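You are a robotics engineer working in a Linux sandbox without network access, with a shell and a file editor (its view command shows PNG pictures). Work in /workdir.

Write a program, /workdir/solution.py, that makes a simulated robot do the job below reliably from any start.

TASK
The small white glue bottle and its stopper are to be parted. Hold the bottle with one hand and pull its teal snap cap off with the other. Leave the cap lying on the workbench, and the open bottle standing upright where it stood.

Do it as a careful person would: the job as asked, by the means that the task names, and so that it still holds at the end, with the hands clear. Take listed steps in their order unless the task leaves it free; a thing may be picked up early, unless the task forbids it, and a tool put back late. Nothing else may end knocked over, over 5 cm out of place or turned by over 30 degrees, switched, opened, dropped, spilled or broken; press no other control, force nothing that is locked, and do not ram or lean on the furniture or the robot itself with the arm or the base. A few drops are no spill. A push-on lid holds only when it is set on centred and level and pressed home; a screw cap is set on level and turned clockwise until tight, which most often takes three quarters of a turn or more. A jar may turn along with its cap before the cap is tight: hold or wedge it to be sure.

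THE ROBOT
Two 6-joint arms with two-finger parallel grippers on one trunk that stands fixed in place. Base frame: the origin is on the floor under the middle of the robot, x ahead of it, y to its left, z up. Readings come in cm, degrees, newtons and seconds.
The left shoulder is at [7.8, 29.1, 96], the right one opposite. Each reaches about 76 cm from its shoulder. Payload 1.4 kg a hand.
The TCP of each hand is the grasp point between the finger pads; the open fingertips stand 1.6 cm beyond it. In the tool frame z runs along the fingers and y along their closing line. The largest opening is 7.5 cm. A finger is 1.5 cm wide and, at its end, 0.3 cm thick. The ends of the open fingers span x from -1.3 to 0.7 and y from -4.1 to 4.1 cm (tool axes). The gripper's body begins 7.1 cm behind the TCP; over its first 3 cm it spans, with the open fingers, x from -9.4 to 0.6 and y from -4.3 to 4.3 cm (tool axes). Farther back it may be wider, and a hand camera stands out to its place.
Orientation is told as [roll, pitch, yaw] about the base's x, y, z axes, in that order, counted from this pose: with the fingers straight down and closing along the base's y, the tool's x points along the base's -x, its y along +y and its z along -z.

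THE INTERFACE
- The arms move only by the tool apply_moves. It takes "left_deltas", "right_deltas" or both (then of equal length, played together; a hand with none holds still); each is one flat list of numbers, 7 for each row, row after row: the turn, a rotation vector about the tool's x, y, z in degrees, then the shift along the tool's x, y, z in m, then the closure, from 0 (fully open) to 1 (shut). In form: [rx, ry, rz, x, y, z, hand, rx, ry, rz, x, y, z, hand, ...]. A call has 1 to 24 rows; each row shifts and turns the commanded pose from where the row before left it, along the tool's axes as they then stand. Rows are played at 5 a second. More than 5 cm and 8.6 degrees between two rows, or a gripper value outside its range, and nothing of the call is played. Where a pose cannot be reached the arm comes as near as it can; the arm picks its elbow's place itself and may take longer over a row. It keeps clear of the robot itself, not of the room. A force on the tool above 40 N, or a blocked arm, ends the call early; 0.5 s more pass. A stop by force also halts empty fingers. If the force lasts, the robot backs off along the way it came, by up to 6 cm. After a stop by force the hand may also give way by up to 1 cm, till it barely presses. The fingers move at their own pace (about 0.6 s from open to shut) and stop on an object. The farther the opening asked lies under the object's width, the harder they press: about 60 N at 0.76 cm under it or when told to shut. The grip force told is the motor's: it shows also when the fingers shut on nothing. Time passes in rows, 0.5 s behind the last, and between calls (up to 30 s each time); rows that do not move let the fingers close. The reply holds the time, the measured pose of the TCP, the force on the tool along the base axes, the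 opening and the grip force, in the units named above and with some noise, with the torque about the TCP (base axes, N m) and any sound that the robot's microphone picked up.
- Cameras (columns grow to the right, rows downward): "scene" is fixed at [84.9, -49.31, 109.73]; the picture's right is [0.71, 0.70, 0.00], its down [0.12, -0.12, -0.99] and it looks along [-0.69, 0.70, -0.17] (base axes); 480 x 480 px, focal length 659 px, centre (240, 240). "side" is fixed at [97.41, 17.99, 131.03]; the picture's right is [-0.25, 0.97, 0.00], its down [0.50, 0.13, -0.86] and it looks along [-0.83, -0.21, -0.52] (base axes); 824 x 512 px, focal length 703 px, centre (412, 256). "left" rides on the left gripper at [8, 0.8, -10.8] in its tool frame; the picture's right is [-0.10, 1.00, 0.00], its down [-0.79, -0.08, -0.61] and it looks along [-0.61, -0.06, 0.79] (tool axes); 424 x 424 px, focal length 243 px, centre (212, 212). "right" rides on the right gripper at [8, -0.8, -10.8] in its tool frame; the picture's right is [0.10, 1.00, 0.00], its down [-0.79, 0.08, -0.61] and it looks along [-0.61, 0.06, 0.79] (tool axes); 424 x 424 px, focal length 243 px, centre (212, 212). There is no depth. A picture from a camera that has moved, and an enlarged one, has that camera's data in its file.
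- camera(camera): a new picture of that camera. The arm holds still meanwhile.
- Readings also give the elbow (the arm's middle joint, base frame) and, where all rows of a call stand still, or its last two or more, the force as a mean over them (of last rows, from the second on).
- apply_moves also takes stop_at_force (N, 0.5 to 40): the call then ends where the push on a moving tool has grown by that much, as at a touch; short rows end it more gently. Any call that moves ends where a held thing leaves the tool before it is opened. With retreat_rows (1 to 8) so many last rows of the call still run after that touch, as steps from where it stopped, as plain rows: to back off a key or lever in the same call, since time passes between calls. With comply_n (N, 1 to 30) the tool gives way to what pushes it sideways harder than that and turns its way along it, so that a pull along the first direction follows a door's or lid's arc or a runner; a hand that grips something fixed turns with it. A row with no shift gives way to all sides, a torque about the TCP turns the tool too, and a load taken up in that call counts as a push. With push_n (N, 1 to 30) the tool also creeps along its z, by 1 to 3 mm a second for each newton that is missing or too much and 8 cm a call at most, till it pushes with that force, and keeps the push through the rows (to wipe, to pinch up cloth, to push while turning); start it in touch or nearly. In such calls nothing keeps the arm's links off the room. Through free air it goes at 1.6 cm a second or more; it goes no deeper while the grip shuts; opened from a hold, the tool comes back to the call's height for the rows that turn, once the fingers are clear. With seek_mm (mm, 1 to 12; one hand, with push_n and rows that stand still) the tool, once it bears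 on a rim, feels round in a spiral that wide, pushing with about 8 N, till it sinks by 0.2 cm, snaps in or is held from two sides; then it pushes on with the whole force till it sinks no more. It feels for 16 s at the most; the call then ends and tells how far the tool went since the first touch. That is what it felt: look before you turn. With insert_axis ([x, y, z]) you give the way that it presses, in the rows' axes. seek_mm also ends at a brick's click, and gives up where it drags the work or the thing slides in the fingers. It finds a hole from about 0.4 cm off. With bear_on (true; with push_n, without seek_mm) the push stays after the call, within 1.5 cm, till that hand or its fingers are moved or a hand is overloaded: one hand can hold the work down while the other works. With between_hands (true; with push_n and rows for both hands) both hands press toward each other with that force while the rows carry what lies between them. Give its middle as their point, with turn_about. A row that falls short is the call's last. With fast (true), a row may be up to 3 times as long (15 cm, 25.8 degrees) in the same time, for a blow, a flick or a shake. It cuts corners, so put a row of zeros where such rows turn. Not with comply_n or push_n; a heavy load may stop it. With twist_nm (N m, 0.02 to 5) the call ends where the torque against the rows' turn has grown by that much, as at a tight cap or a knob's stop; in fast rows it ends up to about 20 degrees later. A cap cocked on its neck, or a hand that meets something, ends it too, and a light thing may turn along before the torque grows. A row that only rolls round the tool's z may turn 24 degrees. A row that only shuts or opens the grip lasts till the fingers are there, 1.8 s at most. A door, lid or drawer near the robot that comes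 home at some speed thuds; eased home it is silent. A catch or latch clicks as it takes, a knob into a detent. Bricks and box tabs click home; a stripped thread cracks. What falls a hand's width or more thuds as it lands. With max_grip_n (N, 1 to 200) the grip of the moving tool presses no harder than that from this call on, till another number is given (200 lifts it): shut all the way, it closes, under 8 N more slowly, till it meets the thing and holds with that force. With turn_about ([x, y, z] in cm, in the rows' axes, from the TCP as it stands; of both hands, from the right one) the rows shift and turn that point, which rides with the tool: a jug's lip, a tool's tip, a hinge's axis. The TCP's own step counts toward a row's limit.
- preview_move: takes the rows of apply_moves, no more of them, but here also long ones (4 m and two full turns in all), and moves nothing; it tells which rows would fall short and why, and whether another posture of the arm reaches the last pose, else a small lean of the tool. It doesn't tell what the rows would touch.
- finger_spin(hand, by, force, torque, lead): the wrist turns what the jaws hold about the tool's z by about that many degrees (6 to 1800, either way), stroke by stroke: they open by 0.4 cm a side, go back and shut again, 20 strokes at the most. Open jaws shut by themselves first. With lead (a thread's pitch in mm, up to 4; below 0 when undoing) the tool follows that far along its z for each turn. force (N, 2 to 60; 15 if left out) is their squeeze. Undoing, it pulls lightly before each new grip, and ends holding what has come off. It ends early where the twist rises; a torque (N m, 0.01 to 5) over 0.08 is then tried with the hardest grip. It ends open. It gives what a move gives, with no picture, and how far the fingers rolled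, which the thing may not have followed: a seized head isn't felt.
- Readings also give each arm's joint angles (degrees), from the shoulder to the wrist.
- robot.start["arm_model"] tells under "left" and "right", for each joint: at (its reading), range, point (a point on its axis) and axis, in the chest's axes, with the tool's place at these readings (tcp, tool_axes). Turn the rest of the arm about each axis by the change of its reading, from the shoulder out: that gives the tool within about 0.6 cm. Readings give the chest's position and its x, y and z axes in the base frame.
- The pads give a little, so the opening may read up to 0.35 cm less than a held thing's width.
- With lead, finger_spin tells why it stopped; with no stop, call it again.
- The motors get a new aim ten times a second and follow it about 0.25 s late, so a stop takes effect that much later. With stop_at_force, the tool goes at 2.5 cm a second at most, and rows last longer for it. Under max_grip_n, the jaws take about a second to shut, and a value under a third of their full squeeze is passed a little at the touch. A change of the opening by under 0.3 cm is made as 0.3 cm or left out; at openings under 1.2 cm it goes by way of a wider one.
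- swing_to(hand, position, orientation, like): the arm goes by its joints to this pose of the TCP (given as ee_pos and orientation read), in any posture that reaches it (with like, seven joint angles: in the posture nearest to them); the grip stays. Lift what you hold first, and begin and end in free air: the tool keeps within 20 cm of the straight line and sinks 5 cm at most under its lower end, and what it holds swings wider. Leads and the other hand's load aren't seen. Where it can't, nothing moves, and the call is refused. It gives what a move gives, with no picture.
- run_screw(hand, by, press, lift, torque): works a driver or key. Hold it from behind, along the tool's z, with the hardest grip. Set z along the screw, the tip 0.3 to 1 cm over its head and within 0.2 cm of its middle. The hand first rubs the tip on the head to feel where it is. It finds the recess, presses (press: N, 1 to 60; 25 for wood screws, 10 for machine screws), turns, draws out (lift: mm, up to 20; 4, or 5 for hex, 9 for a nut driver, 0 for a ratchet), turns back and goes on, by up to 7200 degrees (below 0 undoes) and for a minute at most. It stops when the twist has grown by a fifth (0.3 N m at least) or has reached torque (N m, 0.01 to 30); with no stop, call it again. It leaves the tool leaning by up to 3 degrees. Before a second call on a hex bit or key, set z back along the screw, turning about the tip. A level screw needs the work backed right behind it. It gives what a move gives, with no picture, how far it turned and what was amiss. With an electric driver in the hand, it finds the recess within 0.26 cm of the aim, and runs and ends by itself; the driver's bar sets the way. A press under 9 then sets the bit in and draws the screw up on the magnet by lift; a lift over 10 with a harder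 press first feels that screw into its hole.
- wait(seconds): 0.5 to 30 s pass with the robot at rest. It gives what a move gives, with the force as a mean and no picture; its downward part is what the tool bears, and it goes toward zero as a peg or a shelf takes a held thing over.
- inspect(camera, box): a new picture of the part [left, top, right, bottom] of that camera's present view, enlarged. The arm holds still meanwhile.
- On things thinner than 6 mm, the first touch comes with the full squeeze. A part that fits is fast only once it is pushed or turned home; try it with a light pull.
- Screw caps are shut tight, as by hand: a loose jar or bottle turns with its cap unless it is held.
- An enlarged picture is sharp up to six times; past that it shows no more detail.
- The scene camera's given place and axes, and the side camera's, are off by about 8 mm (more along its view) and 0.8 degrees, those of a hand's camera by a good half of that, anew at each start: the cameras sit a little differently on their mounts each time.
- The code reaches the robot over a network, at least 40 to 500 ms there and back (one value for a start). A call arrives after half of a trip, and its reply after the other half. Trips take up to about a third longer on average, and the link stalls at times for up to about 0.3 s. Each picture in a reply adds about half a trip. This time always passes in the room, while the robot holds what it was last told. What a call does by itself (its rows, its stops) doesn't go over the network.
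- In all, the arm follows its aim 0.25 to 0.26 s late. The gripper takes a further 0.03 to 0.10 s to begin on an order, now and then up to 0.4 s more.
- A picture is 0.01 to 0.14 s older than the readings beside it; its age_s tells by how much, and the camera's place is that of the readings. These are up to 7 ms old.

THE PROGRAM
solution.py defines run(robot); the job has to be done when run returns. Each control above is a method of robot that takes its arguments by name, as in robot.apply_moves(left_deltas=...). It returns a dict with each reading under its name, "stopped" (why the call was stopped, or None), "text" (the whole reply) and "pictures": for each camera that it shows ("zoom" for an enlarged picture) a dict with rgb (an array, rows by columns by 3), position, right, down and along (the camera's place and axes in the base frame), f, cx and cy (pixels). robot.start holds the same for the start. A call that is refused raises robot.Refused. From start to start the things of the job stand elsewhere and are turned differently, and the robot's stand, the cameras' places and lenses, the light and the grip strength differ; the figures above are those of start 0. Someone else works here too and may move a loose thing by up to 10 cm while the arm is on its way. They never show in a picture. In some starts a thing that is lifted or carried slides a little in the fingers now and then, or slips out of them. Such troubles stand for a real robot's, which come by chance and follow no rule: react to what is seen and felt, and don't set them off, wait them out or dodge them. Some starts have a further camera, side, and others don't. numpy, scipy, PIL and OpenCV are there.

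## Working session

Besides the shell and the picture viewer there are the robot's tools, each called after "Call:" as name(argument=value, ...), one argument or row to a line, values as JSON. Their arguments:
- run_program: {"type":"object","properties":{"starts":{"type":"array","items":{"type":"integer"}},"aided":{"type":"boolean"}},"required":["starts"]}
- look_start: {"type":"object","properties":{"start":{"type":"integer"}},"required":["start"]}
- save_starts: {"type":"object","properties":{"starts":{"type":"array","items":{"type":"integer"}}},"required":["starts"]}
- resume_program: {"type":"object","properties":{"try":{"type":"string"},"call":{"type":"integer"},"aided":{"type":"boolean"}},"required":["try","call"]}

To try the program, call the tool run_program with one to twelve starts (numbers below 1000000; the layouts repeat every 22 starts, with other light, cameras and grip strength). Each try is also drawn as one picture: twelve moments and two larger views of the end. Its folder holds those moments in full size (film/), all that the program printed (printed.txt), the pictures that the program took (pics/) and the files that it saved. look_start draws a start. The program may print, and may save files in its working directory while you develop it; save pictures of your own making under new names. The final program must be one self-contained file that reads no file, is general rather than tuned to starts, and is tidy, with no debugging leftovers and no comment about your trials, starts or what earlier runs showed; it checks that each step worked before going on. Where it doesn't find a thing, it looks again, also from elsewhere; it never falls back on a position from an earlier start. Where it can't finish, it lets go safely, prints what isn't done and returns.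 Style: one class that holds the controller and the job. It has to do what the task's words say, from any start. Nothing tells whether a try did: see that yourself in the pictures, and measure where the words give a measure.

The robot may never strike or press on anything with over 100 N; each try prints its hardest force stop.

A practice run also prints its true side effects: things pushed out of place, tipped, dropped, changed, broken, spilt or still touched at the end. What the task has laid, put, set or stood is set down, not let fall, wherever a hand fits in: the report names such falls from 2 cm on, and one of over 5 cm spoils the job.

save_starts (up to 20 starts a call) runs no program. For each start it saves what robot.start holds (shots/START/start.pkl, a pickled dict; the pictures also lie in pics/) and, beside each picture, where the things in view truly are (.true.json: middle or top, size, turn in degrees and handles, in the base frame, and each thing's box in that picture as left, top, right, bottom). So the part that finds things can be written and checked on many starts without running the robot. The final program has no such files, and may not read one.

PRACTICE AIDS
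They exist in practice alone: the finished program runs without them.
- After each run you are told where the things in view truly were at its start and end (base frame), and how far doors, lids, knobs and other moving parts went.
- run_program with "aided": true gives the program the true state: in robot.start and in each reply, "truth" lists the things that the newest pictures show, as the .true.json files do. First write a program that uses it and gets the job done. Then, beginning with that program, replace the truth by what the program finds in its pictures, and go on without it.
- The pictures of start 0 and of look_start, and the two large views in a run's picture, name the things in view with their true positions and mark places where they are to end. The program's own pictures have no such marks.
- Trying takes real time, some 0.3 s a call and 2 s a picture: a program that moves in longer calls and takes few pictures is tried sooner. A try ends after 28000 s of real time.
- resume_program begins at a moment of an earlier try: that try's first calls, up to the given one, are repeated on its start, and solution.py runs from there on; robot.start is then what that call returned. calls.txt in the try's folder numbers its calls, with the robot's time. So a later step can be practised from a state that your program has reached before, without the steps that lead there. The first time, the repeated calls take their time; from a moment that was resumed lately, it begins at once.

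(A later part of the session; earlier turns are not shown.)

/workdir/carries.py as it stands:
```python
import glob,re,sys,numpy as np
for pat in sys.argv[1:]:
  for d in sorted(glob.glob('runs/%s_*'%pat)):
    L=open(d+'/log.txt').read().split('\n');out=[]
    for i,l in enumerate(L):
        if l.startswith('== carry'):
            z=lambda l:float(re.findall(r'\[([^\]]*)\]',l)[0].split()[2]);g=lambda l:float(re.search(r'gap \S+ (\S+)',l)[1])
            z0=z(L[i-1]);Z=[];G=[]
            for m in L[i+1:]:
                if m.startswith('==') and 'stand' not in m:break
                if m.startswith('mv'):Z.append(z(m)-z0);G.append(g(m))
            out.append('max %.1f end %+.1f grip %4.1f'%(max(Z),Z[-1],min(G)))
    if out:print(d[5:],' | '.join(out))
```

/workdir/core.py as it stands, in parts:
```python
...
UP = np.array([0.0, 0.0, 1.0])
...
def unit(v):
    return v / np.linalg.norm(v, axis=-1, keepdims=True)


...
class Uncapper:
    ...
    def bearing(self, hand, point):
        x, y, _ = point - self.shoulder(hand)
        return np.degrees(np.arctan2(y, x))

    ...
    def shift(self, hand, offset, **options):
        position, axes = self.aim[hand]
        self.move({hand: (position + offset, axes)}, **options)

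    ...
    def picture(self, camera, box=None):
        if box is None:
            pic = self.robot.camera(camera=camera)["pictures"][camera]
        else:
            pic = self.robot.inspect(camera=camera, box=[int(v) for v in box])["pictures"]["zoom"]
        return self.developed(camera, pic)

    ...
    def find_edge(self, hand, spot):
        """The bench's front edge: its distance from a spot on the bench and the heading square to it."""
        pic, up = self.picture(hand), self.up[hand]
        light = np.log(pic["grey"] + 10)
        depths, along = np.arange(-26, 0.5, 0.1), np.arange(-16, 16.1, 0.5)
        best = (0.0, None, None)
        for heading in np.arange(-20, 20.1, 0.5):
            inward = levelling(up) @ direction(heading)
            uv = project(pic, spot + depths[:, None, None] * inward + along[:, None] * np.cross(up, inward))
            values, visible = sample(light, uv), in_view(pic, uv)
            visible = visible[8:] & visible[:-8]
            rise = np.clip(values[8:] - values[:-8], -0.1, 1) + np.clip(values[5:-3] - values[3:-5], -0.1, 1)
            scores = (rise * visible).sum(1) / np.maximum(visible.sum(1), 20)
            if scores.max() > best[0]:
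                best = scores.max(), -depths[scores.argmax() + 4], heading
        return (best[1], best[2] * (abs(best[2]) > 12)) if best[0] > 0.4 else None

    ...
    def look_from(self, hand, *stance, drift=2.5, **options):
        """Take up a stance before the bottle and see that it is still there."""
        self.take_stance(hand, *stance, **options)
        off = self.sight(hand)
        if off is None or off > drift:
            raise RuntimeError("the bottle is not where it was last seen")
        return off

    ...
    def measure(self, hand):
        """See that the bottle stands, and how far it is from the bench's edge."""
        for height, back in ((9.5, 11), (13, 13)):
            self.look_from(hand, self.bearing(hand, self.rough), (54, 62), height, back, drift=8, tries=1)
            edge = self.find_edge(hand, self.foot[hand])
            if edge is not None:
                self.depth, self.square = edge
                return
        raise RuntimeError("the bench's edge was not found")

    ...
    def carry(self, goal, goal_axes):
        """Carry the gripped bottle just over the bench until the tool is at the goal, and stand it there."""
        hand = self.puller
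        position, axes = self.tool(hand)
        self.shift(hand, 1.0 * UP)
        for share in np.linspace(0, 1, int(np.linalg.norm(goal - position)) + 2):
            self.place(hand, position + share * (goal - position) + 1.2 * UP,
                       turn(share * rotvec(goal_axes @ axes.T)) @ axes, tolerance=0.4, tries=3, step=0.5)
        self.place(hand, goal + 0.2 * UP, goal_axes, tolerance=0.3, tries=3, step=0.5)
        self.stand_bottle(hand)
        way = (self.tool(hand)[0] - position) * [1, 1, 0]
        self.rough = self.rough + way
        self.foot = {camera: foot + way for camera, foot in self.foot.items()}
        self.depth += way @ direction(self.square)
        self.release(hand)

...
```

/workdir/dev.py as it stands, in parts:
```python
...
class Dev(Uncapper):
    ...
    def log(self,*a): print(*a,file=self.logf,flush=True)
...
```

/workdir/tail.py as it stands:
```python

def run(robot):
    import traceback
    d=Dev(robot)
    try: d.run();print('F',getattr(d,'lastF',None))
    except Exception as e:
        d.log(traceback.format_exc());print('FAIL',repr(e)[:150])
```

```bash
cd /workdir && python - <<'EOF'
s=open('core.py').read()
def rep(a,b,n=1):
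    global s
    assert s.count(a)==n,(s.count(a),a)
    s=s.replace(a,b)
rep('''        """The bench's front edge: its distance from a spot on the bench and the heading square to it."""
        pic, up = self.picture(hand), self.up[hand]
        light = np.log(pic["grey"] + 10)
''','''        """The bench's front edge: its distance from a spot on the bench and the heading square to it.

        Of the lines where the picture turns bright, the nearer count for more: the others lie under the top.
        """
        pic, up = self.picture(hand), self.up[hand]
        light = np.log(pic["grey"] + 40)
''')
rep("scores = (rise * visible).sum(1) / np.maximum(visible.sum(1), 20)","scores = (rise * visible).sum(1) / np.maximum(visible.sum(1), 20) * np.exp(depths[4:-4] / 25)")
rep("if best[0] > 0.4 else None","if best[0] > 0.3 else None")
rep('''        """See that the bottle stands, and how far it is from the bench's edge."""
        for height, back in ((9.5, 11), (13, 13)):
            self.look_from(hand, self.bearing(hand, self.rough), (54, 62), height, back, drift=8, tries=1)
            edge = self.find_edge(hand, self.foot[hand])
            if edge is not None:
                self.depth, self.square = edge
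                return
''','''        """See that the bottle stands, and how far it is from the bench's edge; two looks must agree on that."""
        depths = [self.depth]
        for height, back in ((9.5, 11), (13, 13), (16, 15)):
            self.look_from(hand, self.bearing(hand, self.rough), (54, 62), height, back, drift=8, tries=1)
            edge = self.find_edge(hand, self.foot[hand])
            if edge is None:
                continue
            if any(abs(edge[0] - depth) < 1.2 for depth in depths):
                self.depth, self.square = edge
                return
            depths.append(edge[0])
''')
rep('''        self.shift(hand, 1.0 * UP)
        for share in np.linspace(0, 1, int(np.linalg.norm(goal - position)) + 2):
''','''        self.shift(hand, (position[2] + 1.3 - self.aim[hand][0][2]) * UP, step=0.7)
        self.shift(hand, 0.8 * unit(goal - position), step=0.5)
        for share in np.linspace(0, 1, int(np.linalg.norm(goal - position) / 2) + 2)[1:]:
''')
open('core.py','w').write(s)
EOF
cat core.py dev.py tail.py > solution.py
```

```text
(no output)
```

Call:
run_program(
  starts=[223,226,228,233,236,238,239,240,241,244,245,246],
)

```text
start 223: the program ran to its end; ended at 201 s after 146 calls; force stops 0; side effects: none; picture: runs/035_start223/film.png
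truly, at the start (base frame, cm): instant glue bottle middle [67.0, -13.0, 82.3], turned -90.0 degrees; glue cap middle [67.0, -13.0, 86.0], turned -90.0 degrees
truly, at the end (base frame, cm): instant glue bottle middle [67.3, -12.9, 82.3], turned -87.0 degrees; glue cap middle [62.3, -29.8, 78.6], turned -90.0 degrees
F 17

start 226: the program ran to its end; ended at 110 s after 78 calls; force stops 0; side effects: none; picture: runs/035_start226/film.png
truly, at the start (base frame, cm): instant glue bottle middle [60.3, 0.0, 82.3], turned -90.0 degrees; glue cap middle [60.3, 0.0, 86.0], turned -90.0 degrees
truly, at the end (base frame, cm): instant glue bottle middle [60.1, -0.1, 82.3], turned -89.0 degrees; glue cap middle [62.3, -22.6, 78.6], turned -75.0 degrees
F 13

start 228: the program ran to its end; ended at 101 s after 85 calls; force stops 0; side effects: none; picture: runs/035_start228/film.png
truly, at the start (base frame, cm): instant glue bottle middle [55.8, 5.0, 82.3], turned -90.0 degrees; glue cap middle [55.8, 5.0, 86.0], turned -90.0 degrees
truly, at the end (base frame, cm): instant glue bottle middle [55.8, 5.1, 82.3], turned -92.0 degrees; glue cap middle [58.0, 26.9, 78.6], turned 93.0 degrees
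F 17

start 233: the program ran to its end; ended at 136 s after 87 calls; force stops 0; side effects: none; picture: runs/035_start233/film.png
truly, at the start (base frame, cm): instant glue bottle middle [67.3, -5.0, 82.3], turned -90.0 degrees; glue cap middle [67.3, -5.0, 86.0], turned -90.0 degrees
truly, at the end (base frame, cm): instant glue bottle middle [67.4, -4.8, 82.3], turned -88.0 degrees; glue cap middle [69.4, -26.7, 78.6], turned -83.0 degrees
F 13

start 236: the program ran to its end; ended at 181 s after 144 calls; force stops 0; side effects: none; picture: runs/035_start236/film.png
truly, at the start (base frame, cm): instant glue bottle middle [62.0, 7.6, 82.3], turned -90.0 degrees; glue cap middle [62.0, 7.6, 86.0], turned -90.0 degrees
truly, at the end (base frame, cm): instant glue bottle middle [62.1, 7.6, 82.3], turned -91.0 degrees; glue cap middle [58.0, 30.4, 78.6], turned -91.0 degrees
F 13

start 238: the program ran to its end; ended at 116 s after 99 calls; force stops 0; side effects: none; picture: runs/035_start238/film.png
truly, at the start (base frame, cm): instant glue bottle middle [59.6, 5.0, 82.3], turned -90.0 degrees; glue cap middle [59.6, 5.0, 86.0], turned -90.0 degrees
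truly, at the end (base frame, cm): instant glue bottle middle [59.4, 4.6, 82.3], turned -91.0 degrees; glue cap middle [63.7, 26.9, 78.6], turned -97.0 degrees
F 17

start 239: the program ran to its end; ended at 197 s after 152 calls; force stops 0; side effects: none; picture: runs/035_start239/film.png
truly, at the start (base frame, cm): instant glue bottle middle [67.0, 3.4, 82.3], turned -90.0 degrees; glue cap middle [67.0, 3.4, 86.0], turned -90.0 degrees
truly, at the end (base frame, cm): instant glue bottle middle [67.0, 3.4, 82.3], turned -90.0 degrees; glue cap middle [62.3, 26.0, 78.6], turned -92.0 degrees
F 13

start 240: the program ran to its end; ended at 242 s after 150 calls; force stops 0; side effects: none; picture: runs/035_start240/film.png
truly, at the start (base frame, cm): instant glue bottle middle [72.0, -8.1, 82.3], turned -90.0 degrees
truly, at the end (base frame, cm): instant glue bottle middle [72.0, -7.9, 82.3], turned -90.0 degrees; glue cap middle [69.7, -31.2, 78.6], turned -92.0 degrees
F 11

start 241: the program ran to its end; ended at 180 s after 144 calls; force stops 0; side effects: none; picture: runs/035_start241/film.png
truly, at the start (base frame, cm): instant glue bottle middle [62.0, -17.1, 82.3], turned -90.0 degrees; glue cap middle [62.0, -17.1, 86.0], turned -90.0 degrees
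truly, at the end (base frame, cm): instant glue bottle middle [61.9, -16.9, 82.3], turned -89.0 degrees; glue cap middle [58.3, -30.5, 78.6], turned 87.0 degrees
F 17

start 244: the program ran to its end; ended at 206 s after 143 calls; force stops 0; side effects: none; picture: runs/035_start244/film.png
truly, at the start (base frame, cm): instant glue bottle middle [62.0, 8.8, 82.3], turned -90.0 degrees; glue cap middle [62.0, 8.8, 86.0], turned -90.0 degrees
truly, at the end (base frame, cm): instant glue bottle middle [61.8, 8.6, 82.3], turned -91.0 degrees; glue cap middle [57.2, 28.2, 78.6], turned -99.0 degrees
F 15

start 245: the program ran to its end; ended at 190 s after 151 calls; force stops 0; side effects: none; picture: runs/035_start245/film.png
truly, at the start (base frame, cm): instant glue bottle middle [67.0, -13.0, 82.3], turned -90.0 degrees; glue cap middle [67.0, -13.0, 86.0], turned -90.0 degrees
truly, at the end (base frame, cm): instant glue bottle middle [66.8, -12.9, 82.3], turned -88.0 degrees; glue cap middle [62.4, -26.5, 78.6], turned -84.0 degrees
F 15

start 246: the program ran to its end; ended at 207 s after 149 calls; force stops 0; side effects: none; picture: runs/035_start246/film.png
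truly, at the start (base frame, cm): instant glue bottle middle [62.0, -8.6, 82.3], turned -90.0 degrees; glue cap middle [62.0, -8.6, 86.0], turned -90.0 degrees
truly, at the end (base frame, cm): instant glue bottle middle [62.0, -8.8, 82.3], turned -91.0 degrees; glue cap middle [58.1, -30.8, 78.6], turned -87.0 degrees
F 15
```

```bash
cd /workdir && python carries.py 035; for d in runs/035_*; do echo $d $(grep EDGE $d/log.txt | sed 's/EDGE (np.float64(\(...\).*/\1/'); done
```

```text
035_start223 max 1.3 end -0.1 grip 15.5 | max 1.5 end +0.1 grip 15.6
035_start236 max 1.4 end -0.0 grip 15.6 | max 1.4 end +0.1 grip 16.2
035_start239 max 1.4 end -0.2 grip 16.2 | max 1.8 end +0.0 grip 16.1
035_start240 max 1.2 end +0.4 grip 16.4 | max 1.5 end +0.1 grip 17.0
035_start241 max 1.4 end -0.0 grip 16.1 | max 1.4 end +0.0 grip 15.5
035_start244 max 1.5 end -0.1 grip 17.2 | max 1.5 end +0.1 grip 17.6
035_start245 max 1.3 end -0.2 grip 15.6 | max 1.5 end +0.1 grip 15.2
035_start246 max 1.7 end -0.1 grip 15.7 | max 1.4 end +0.0 grip 16.6
runs/035_start223 9.6 9.5 3.4 3.5 3.5 3.4 9.1
runs/035_start226 2.6 2.5 2.7 4.8 2.3
runs/035_start228 3.1 3.1 3.1 3.9 3.0
runs/035_start233 4.7 4.7 4.7 3.3 4.5
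runs/035_start236 9.6 9.5 3.6 3.6 4.1 3.4 9.1
runs/035_start238 1.9 1.9 1.9 4.1 1.7
runs/035_start239 9.4 9.3 3.7 3.7 4.7 3.4 9.1
runs/035_start240 9.4 9.5 3.7 3.8 4.3 3.2 8.9
runs/035_start241 9.3 9.4 3.5 3.3 3.9 3.4 9.1
runs/035_start244 9.4 9.2 3.7 3.6 4.0 3.5 8.8
runs/035_start245 10. 9.7 3.2 3.2 3.7 3.2 9.0
runs/035_start246 9.4 9.4 3.7 3.7 4.8 3.6 9.3
```

```bash
cd /workdir && ls && wc -l core.py && sed -n 1,330p core.py
```

```text
carries.py
clr.py
core.py
core_v0.py
core_v1.py
core_v2.py
dev.py
ds.py
edges.pkl
edges.py
edges2.py
edges3.py
elbow.py
exp1.py
exp2.py
exp3.py
exp4.py
exp5.py
exp6.py
fault.py
fits.pkl
g1.py
grip.py
kin.py
lags.py
lib0.py
mont.py
most.py
ov.py
pics
res.json
res.py
res_code.py
rp.py
rp2.py
rp3.py
runs
shots
solution.py
start0
t1.py
t2.py
t3.py
t4.py
tail.py
vis.py
850 core.py
"""Hold the glue bottle with one hand and pull its cap off with the other."""
import cv2
import numpy as np
from scipy.spatial.transform import Rotation

UP = np.array([0.0, 0.0, 1.0])
SIDE = {"left": 1, "right": -1}
OTHER = {"left": "right", "right": "left"}
FINGERS_DOWN = np.diag([-1.0, 1.0, -1.0])
FULL_GAP = 7.5
FINGERTIP = np.array([0.4, 3.9, 1.4])
CAMERA_BOX = np.array([(x, y, z) for x in (7.4, 10.2) for y in (-1.9, 1.9) for z in (-13.4, -10.6)])
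JOINT_STIFFNESS = np.array([80, 80, np.inf, 80, 10, 10, 10])
JOINT_GIVE, TOOL_GIVE = 24.5, 24.5
STRAIGHT_ELBOW = 13.8
GRIP = 20

BODY = np.array([(0, 1.3), (0.15, 1.4), (4.6, 1.4), (4.95, 1.32), (5.2, 1.18),
                 (5.45, 0.94), (5.6, 0.8), (6.45, 0.8), (6.6, 0.45)])
CAP = np.array([(6.601, 0.59), (9.22, 0.455), (9.4, 0.28)])
BAND = (3.37, 4.0)
CAP_HEIGHTS = (7.1, 7.6, 8.1, 8.6)
WIDTH = {"bottle": 2.65, "cap": 1.22}
OPENING = {"bottle": FULL_GAP, "cap": 3.4}

AHEAD = np.array([62.0, 0.0, -18.0])
WORK_DEPTH = 3.8
LAY_DEPTH = 4.0
HOLD_PITCHES = range(90, 78, -2)
PULL_PITCHES = (72, 69, 75)
CARRY_PITCHES = range(48, 78, 2)
LAY_PITCHES = range(22, 56, 2)
EFFORTS = [(force, 0) for force in range(3, 22, 2)] + [(22, 3), (22, -3), (23, 6), (23, -6)]
APPROACH = [(8.4, 6.5, 4.5), (6.0, 3.0, 2.5)] + 3 * [(4.6, 0.5, 2.5)]
HOLD_HEIGHT, PULL_HEIGHT, CARRY_HEIGHT = 2.0, 8.2, 4.3


def unit(v):
    return v / np.linalg.norm(v, axis=-1, keepdims=True)


def turn(rotvec):
    return Rotation.from_rotvec(rotvec).as_matrix()


def rotvec(matrix):
    return Rotation.from_matrix(matrix).as_rotvec()


def angle_between(axes, other_axes):
    return np.degrees(np.linalg.norm(rotvec(axes.T @ other_axes)))


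def levelling(up):
    """The smallest rotation that takes the base's z to `up`."""
    return Rotation.align_vectors([up], [UP])[0].as_matrix()


def direction(heading):
    return np.array([np.cos(np.radians(heading)), np.sin(np.radians(heading)), 0.0])


def attitude(heading, pitch):
    """Tool axes with a level closing line; pitch 0 points down, 90 along the heading."""
    return turn(np.radians(heading) * UP) @ turn([0, -np.radians(pitch), 0]) @ FINGERS_DOWN


def view_axes(pic):
    return np.array([pic["right"], pic["down"], pic["along"]])


def project(pic, points):
    q = (points - pic["position"]) @ view_axes(pic).T
    return q[..., :2] / np.maximum(q[..., 2:], 1e-3) * pic["f"] + [pic["cx"] - 0.5, pic["cy"] - 0.5]


def ray(pic, uv):
    uv = (np.asarray(uv, float) - [pic["cx"] - 0.5, pic["cy"] - 0.5]) / pic["f"]
    return unit(np.concatenate([uv, np.ones_like(uv[..., :1])], -1) @ view_axes(pic))


def in_view(pic, uv, margin=3):
    height, width = pic["rgb"].shape[:2]
    return ((uv > margin) & (uv < np.array([width, height]) - 1 - margin)).all(-1)


def sample(image, uv):
    """Interpolated image values on a (rows, columns, 2) grid of pixel positions."""
    return cv2.remap(image, uv.astype(np.float32), None, cv2.INTER_LINEAR,
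                     borderMode=cv2.BORDER_REPLICATE)


class Uncapper:
    def __init__(self, robot):
        self.robot = robot
        self.first = self.state = robot.start
        self.arms = robot.start["arm_model"]
        self.first_pose = {hand: self.tool(hand) for hand in SIDE}
        self.aim = dict(self.first_pose)
        self.closure = {hand: 0.0 for hand in SIDE}
        self.mount = {hand: np.zeros(3) for hand in SIDE}
        self.views = dict(robot.start["pictures"])
        self.foot = {}
        self.up = {name: UP for name in self.views}
        self.capped = True
        self.calibrated = set()
        self.puller, self.holder = SIDE
        self.rough = np.array(self.state["chest position"]) + AHEAD
        self.depth, self.square = 0.0, 0.0
        self.held = {}
        self.home = None
        self.cap_spot = None
        self.laid = None

    # ---- arms ----

    def tool(self, hand):
        angles = Rotation.from_euler("xyz", self.state[hand + "_orientation"], degrees=True)
        return np.array(self.state[hand + "_ee_pos"], float), angles.as_matrix() @ FINGERS_DOWN

    def is_at(self, hand, position, axes, distance, degrees):
        now, now_axes = self.tool(hand)
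        return np.linalg.norm(position - now) < distance and angle_between(axes, now_axes) < degrees

    def gap(self, hand):
        return self.state[hand + "_finger_gap"]

    def grips(self, hand, thing):
        return abs(self.gap(hand) - WIDTH[thing]) < 0.35

    def shoulder(self, hand):
        return np.array(self.state["chest position"]) + [6.0, 30.0 * SIDE[hand], 0.0]

    def bearing(self, hand, point):
        x, y, _ = point - self.shoulder(hand)
        return np.degrees(np.arctan2(y, x))

    def reaches(self, hand, position, axes, spare=0.8):
        upper, fore, crank = 26.4, 25.2, np.radians(STRAIGHT_ELBOW)
        wrist = position + axes @ [-4.4, 0, -16.6] - self.shoulder(hand)
        out = unit(wrist * [1, 1, 0])
        link = unit(np.array([axes[:, 2] @ out, axes[2, 2]]))
        span = np.array([wrist @ out - 2.0, wrist[2]]) - 7.4 * link
        length = np.linalg.norm(span)
        if length > 51.3 - spare:
            return False
        bend = np.arccos((length ** 2 + fore ** 2 - upper ** 2) / (2 * length * fore))
        pitch = np.arctan2(span[1], span[0]) - bend - crank - np.arctan2(link[1], link[0])
        return abs(np.degrees(pitch)) < 86

    def chain(self, hand, angles):
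        """The tool's pose and the joints' points and axes at those joint angles."""
        model = self.arms[hand]
        origin, axes = np.array(self.state["chest position"]), np.array(self.state["chest axes"]).T
        pivots, spins = [], []
        for point, axis, angle in zip(model["point"], model["axis"], angles - model["at"]):
            pivots.append(origin + axes @ point)
            spins.append(axes @ axis)
            step = turn(np.radians(angle) * np.array(axis))
            origin, axes = pivots[-1] - axes @ step @ point, axes @ step
        return origin + axes @ model["tcp"], axes @ np.array(model["tool_axes"]).T, np.array(pivots), np.array(spins)

    def spring(self, hand):
        """A function that gives the command under which the arm, held where it is, pulls up with some newtons."""
        angles = np.array(self.state[hand + "_joint angles"])
        aim, aim_axes = self.aim[hand]
        position, axes, pivots, spins = self.chain(hand, angles)
        levers = np.cross(spins, position - pivots)
        give = np.degrees(levers @ UP / 100 / JOINT_STIFFNESS)
        most = min(JOINT_GIVE / np.abs(give).max(), TOOL_GIVE / np.linalg.norm(np.radians(give) @ levers))
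        limits = np.array(self.arms[hand]["range"]).T

        def command(force):
            bent, bent_axes = self.chain(hand, np.clip(angles + give * np.clip(force, -most, most), *limits))[:2]
            return aim + bent - position, bent_axes @ axes.T @ aim_axes
        return command

    def move(self, goals, step=2.5, degrees=6.0, **options):
        """Take the commanded poses to the goals along straight lines."""
        count = 1
        for hand, (position, axes) in goals.items():
            start, start_axes = self.aim[hand]
            count = max(count, np.linalg.norm(position - start) / step, angle_between(start_axes, axes) / degrees)
        count = int(np.ceil(count))
        rows = {}
        for hand, (position, axes) in goals.items():
            start, start_axes = self.aim[hand]
            spin, shift = rotvec(start_axes.T @ axes) / count, (position - start) / count / 100
            rows[hand] = [[*np.degrees(spin), *shift @ start_axes @ turn(spin * i), self.closure[hand]]
                          for i in range(count)] + [[0] * 6 + [self.closure[hand]]]
        for first in range(0, count + 1, 24):
            deltas = {hand + "_deltas": np.ravel(rows[hand][first:first + 24]).tolist() for hand in rows}
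            self.state = self.robot.apply_moves(**deltas, **options)
            if self.state["stopped"]:
                self.aim.update({hand: self.tool(hand) for hand in goals})
                raise RuntimeError(self.state["stopped"])
        self.aim.update(goals)

    def shift(self, hand, offset, **options):
        position, axes = self.aim[hand]
        self.move({hand: (position + offset, axes)}, **options)

    def place(self, hand, position, axes, tolerance=0.2, tries=4, **options):
        """Bring the measured pose to the goal, making up for the joints' give."""
        for _ in range(tries):
            if self.is_at(hand, position, axes, tolerance, 1.45):
                break
            (now, now_axes), (aim, aim_axes) = self.tool(hand), self.aim[hand]
            self.move({hand: (aim + position - now, axes @ now_axes.T @ aim_axes)}, **options)
            if not self.is_at(hand, *self.aim[hand], 4.5, 10):
                self.aim[hand] = self.tool(hand)
                raise RuntimeError(f"the {hand} arm did not follow")

    def hover(self, hand, position, axes):
        """Go to a pose in free air, drawn in toward the shoulder until it is in easy reach."""
        poses = [position - back * direction(self.bearing(hand, position)) for back in range(30)]
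        self.place(hand, next((p for p in poses if self.reaches(hand, p, axes, 3)), position), axes, tries=1)

    def swing_back(self, hand):
        """Return to the arm's first posture by its joints, which frees an elbow that has gone past straight."""
        self.state = self.robot.swing_to(hand=hand, position=self.first[hand + "_ee_pos"],
                                         orientation=self.first[hand + "_orientation"],
                                         like=self.first[hand + "_joint angles"])
        self.aim[hand] = self.tool(hand)

    def fingers(self, hand, gap, force=30):
        self.closure[hand] = 1 - gap / FULL_GAP
        self.move({hand: self.aim[hand]}, max_grip_n=force)

    def touch_down(self, hand):
        """Lower the hand in small steps until it stops following them."""
        heights = [self.tool(hand)[0][2]]
        for _ in range(18):
            self.shift(hand, -0.7 * UP)
            heights.append(self.tool(hand)[0][2])
            if len(heights) > 5 and heights[-4] - heights[-1] < 0.45:
                self.shift(hand, 1.4 * UP)
                return
        raise RuntimeError("the bench was not felt")

    # ---- pictures ----

    def picture(self, camera, box=None):
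        if box is None:
            pic = self.robot.camera(camera=camera)["pictures"][camera]
        else:
            pic = self.robot.inspect(camera=camera, box=[int(v) for v in box])["pictures"]["zoom"]
        return self.developed(camera, pic)

    def developed(self, camera, pic):
        pic = dict(pic)
        if camera in SIDE:
            pic["position"] = pic["position"] + self.tool(camera)[1] @ self.mount[camera]
        image = cv2.GaussianBlur(pic["rgb"].astype(np.float32), (0, 0), 0.8)
        r, g, b = image.transpose(2, 0, 1)
        pic["teal"] = (g - r - np.maximum(0, b - g) - 0.5 * np.maximum(0, r - b)) / (g + 12)
        pic["soft"] = np.sqrt(image + 8)
        pic["grey"] = image.mean(2)
        return pic

    def close_up(self, camera, point, radius):
        """An enlarged picture of the ball of that radius about the point."""
        view = self.views[camera]
        if camera in SIDE:
            (first, first_axes), (position, axes) = self.first_pose[camera], self.tool(camera)
            point = first + first_axes @ axes.T @ (point - position)
        size = np.array(view["rgb"].shape[1::-1])
        depth = max((point - view["position"]) @ view["along"], 5.0)
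        half = np.clip(radius * view["f"] / depth, 40, size.min() / 2)
        centre = np.clip(project(view, point), half, size - half)
        return self.picture(camera, [*centre - half, *centre + half])

    def outline(self, pic, foot, axis):
        """The bottle's visible edges: points, outward normals, and which have teal inside."""
        profile = np.vstack([BODY, CAP]) if self.capped else BODY

        def radius(z):
            return np.interp(z, profile[:, 0], profile[:, 1], left=0, right=0)

        def ring(z, r, sign, teal, count, span, middle=0.0):
            return [(z, r, middle + a, 0, sign, teal) for a in np.linspace(-span, span, count)]

        eye = pic["position"] - foot
        eye_height = eye @ axis
        distance = np.linalg.norm(eye - eye_height * axis)
        front = (eye - eye_height * axis) / distance
        rows = ring(BAND[0], 1.4, -1, 1, 13, 1.1) + ring(BAND[1], 1.4, 1, 1, 13, 1.1)
        rows += ring(0.03, 1.33, -1, 0, 11, 0.9)
        heights = np.r_[0.3:3.2:0.2, 3.5:3.9:0.12, 4.15:5.5:0.15, 5.75:6.4:0.15]
        if self.capped:
            heights = np.r_[heights, 6.8:9.15:0.13]
            top = max(CAP[1:], key=lambda zr: zr[0] + zr[1] * abs(eye_height - 9.3) / distance)
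            rows += ring(*CAP[0], -1, 1, 9, 0.9) + ring(*top, 1, 1, 9, 0.7, np.pi * (eye_height > 9.3))
        for z in heights:
            slope = (radius(z + 0.01) - radius(z - 0.01)) / 0.02
            cosine = (radius(z) + slope * (eye_height - z)) / distance
            if abs(cosine) < 0.95:
                teal = z > CAP[0, 0] or BAND[0] < z < BAND[1]
                rows += [(z, radius(z), side * np.arccos(cosine), 1, -slope, teal) for side in (1, -1)]
        z, r, angle, is_flank, rise, teal = np.array(rows, float).T[..., None]
        radial = np.cos(angle) * front + np.sin(angle) * np.cross(axis, front)
        points = foot + z * axis + r * radial
        sight = unit(points - pic["position"])
        across = np.cross(sight, np.cross(axis, radial))
        across *= np.sign(across @ axis)[:, None] * rise
        normals = np.where(is_flank > 0, radial + rise * axis, across)
        path = points[:, None] - sight[:, None] * np.arange(0.15, 3, 0.15)[:, None] - foot
        path_z = path @ axis
        hidden = np.linalg.norm(path - path_z[..., None] * axis, axis=-1) < radius(path_z) - 0.04
        keep = ~hidden.any(1) & in_view(pic, project(pic, points))
        if eye_height < 0:
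            crossing = eye + (points - pic["position"]) * eye_height / (eye_height - z)
            keep &= crossing @ direction(self.square) < -self.depth - 0.2
        if self.holder in self.held:
            keep &= np.abs(z[:, 0] - 3.2) > 1.9
        return points[keep], unit(normals[keep]), teal[keep, 0] > 0

    @staticmethod
    def edge_offsets(pic, points, normals, teal, reach, teal_only):
        """How far (cm) the picture's edge lies outside each outline point, and how clear it is."""
        uv = project(pic, points)
        outward = project(pic, points + 0.01 * normals) - uv
        scale = np.linalg.norm(outward, axis=1) / 0.01
        width = max(reach * np.median(scale), 2.0)
        steps = np.arange(-np.ceil(width) - 1.5, np.ceil(width) + 1.51, 0.5)
        lines = uv[:, None] + unit(outward)[:, None] * steps[:, None]
        colour, tealness = sample(pic["soft"], lines), sample(pic["teal"], lines)
        contrast = np.linalg.norm(colour[:, 4:] - colour[:, :-4], axis=-1)
        drop = np.maximum(tealness[:, :-4] - tealness[:, 4:], 0)
        edge = 12 * drop if teal_only else np.where(teal[:, None], contrast / 2 + 6 * drop, contrast)
```

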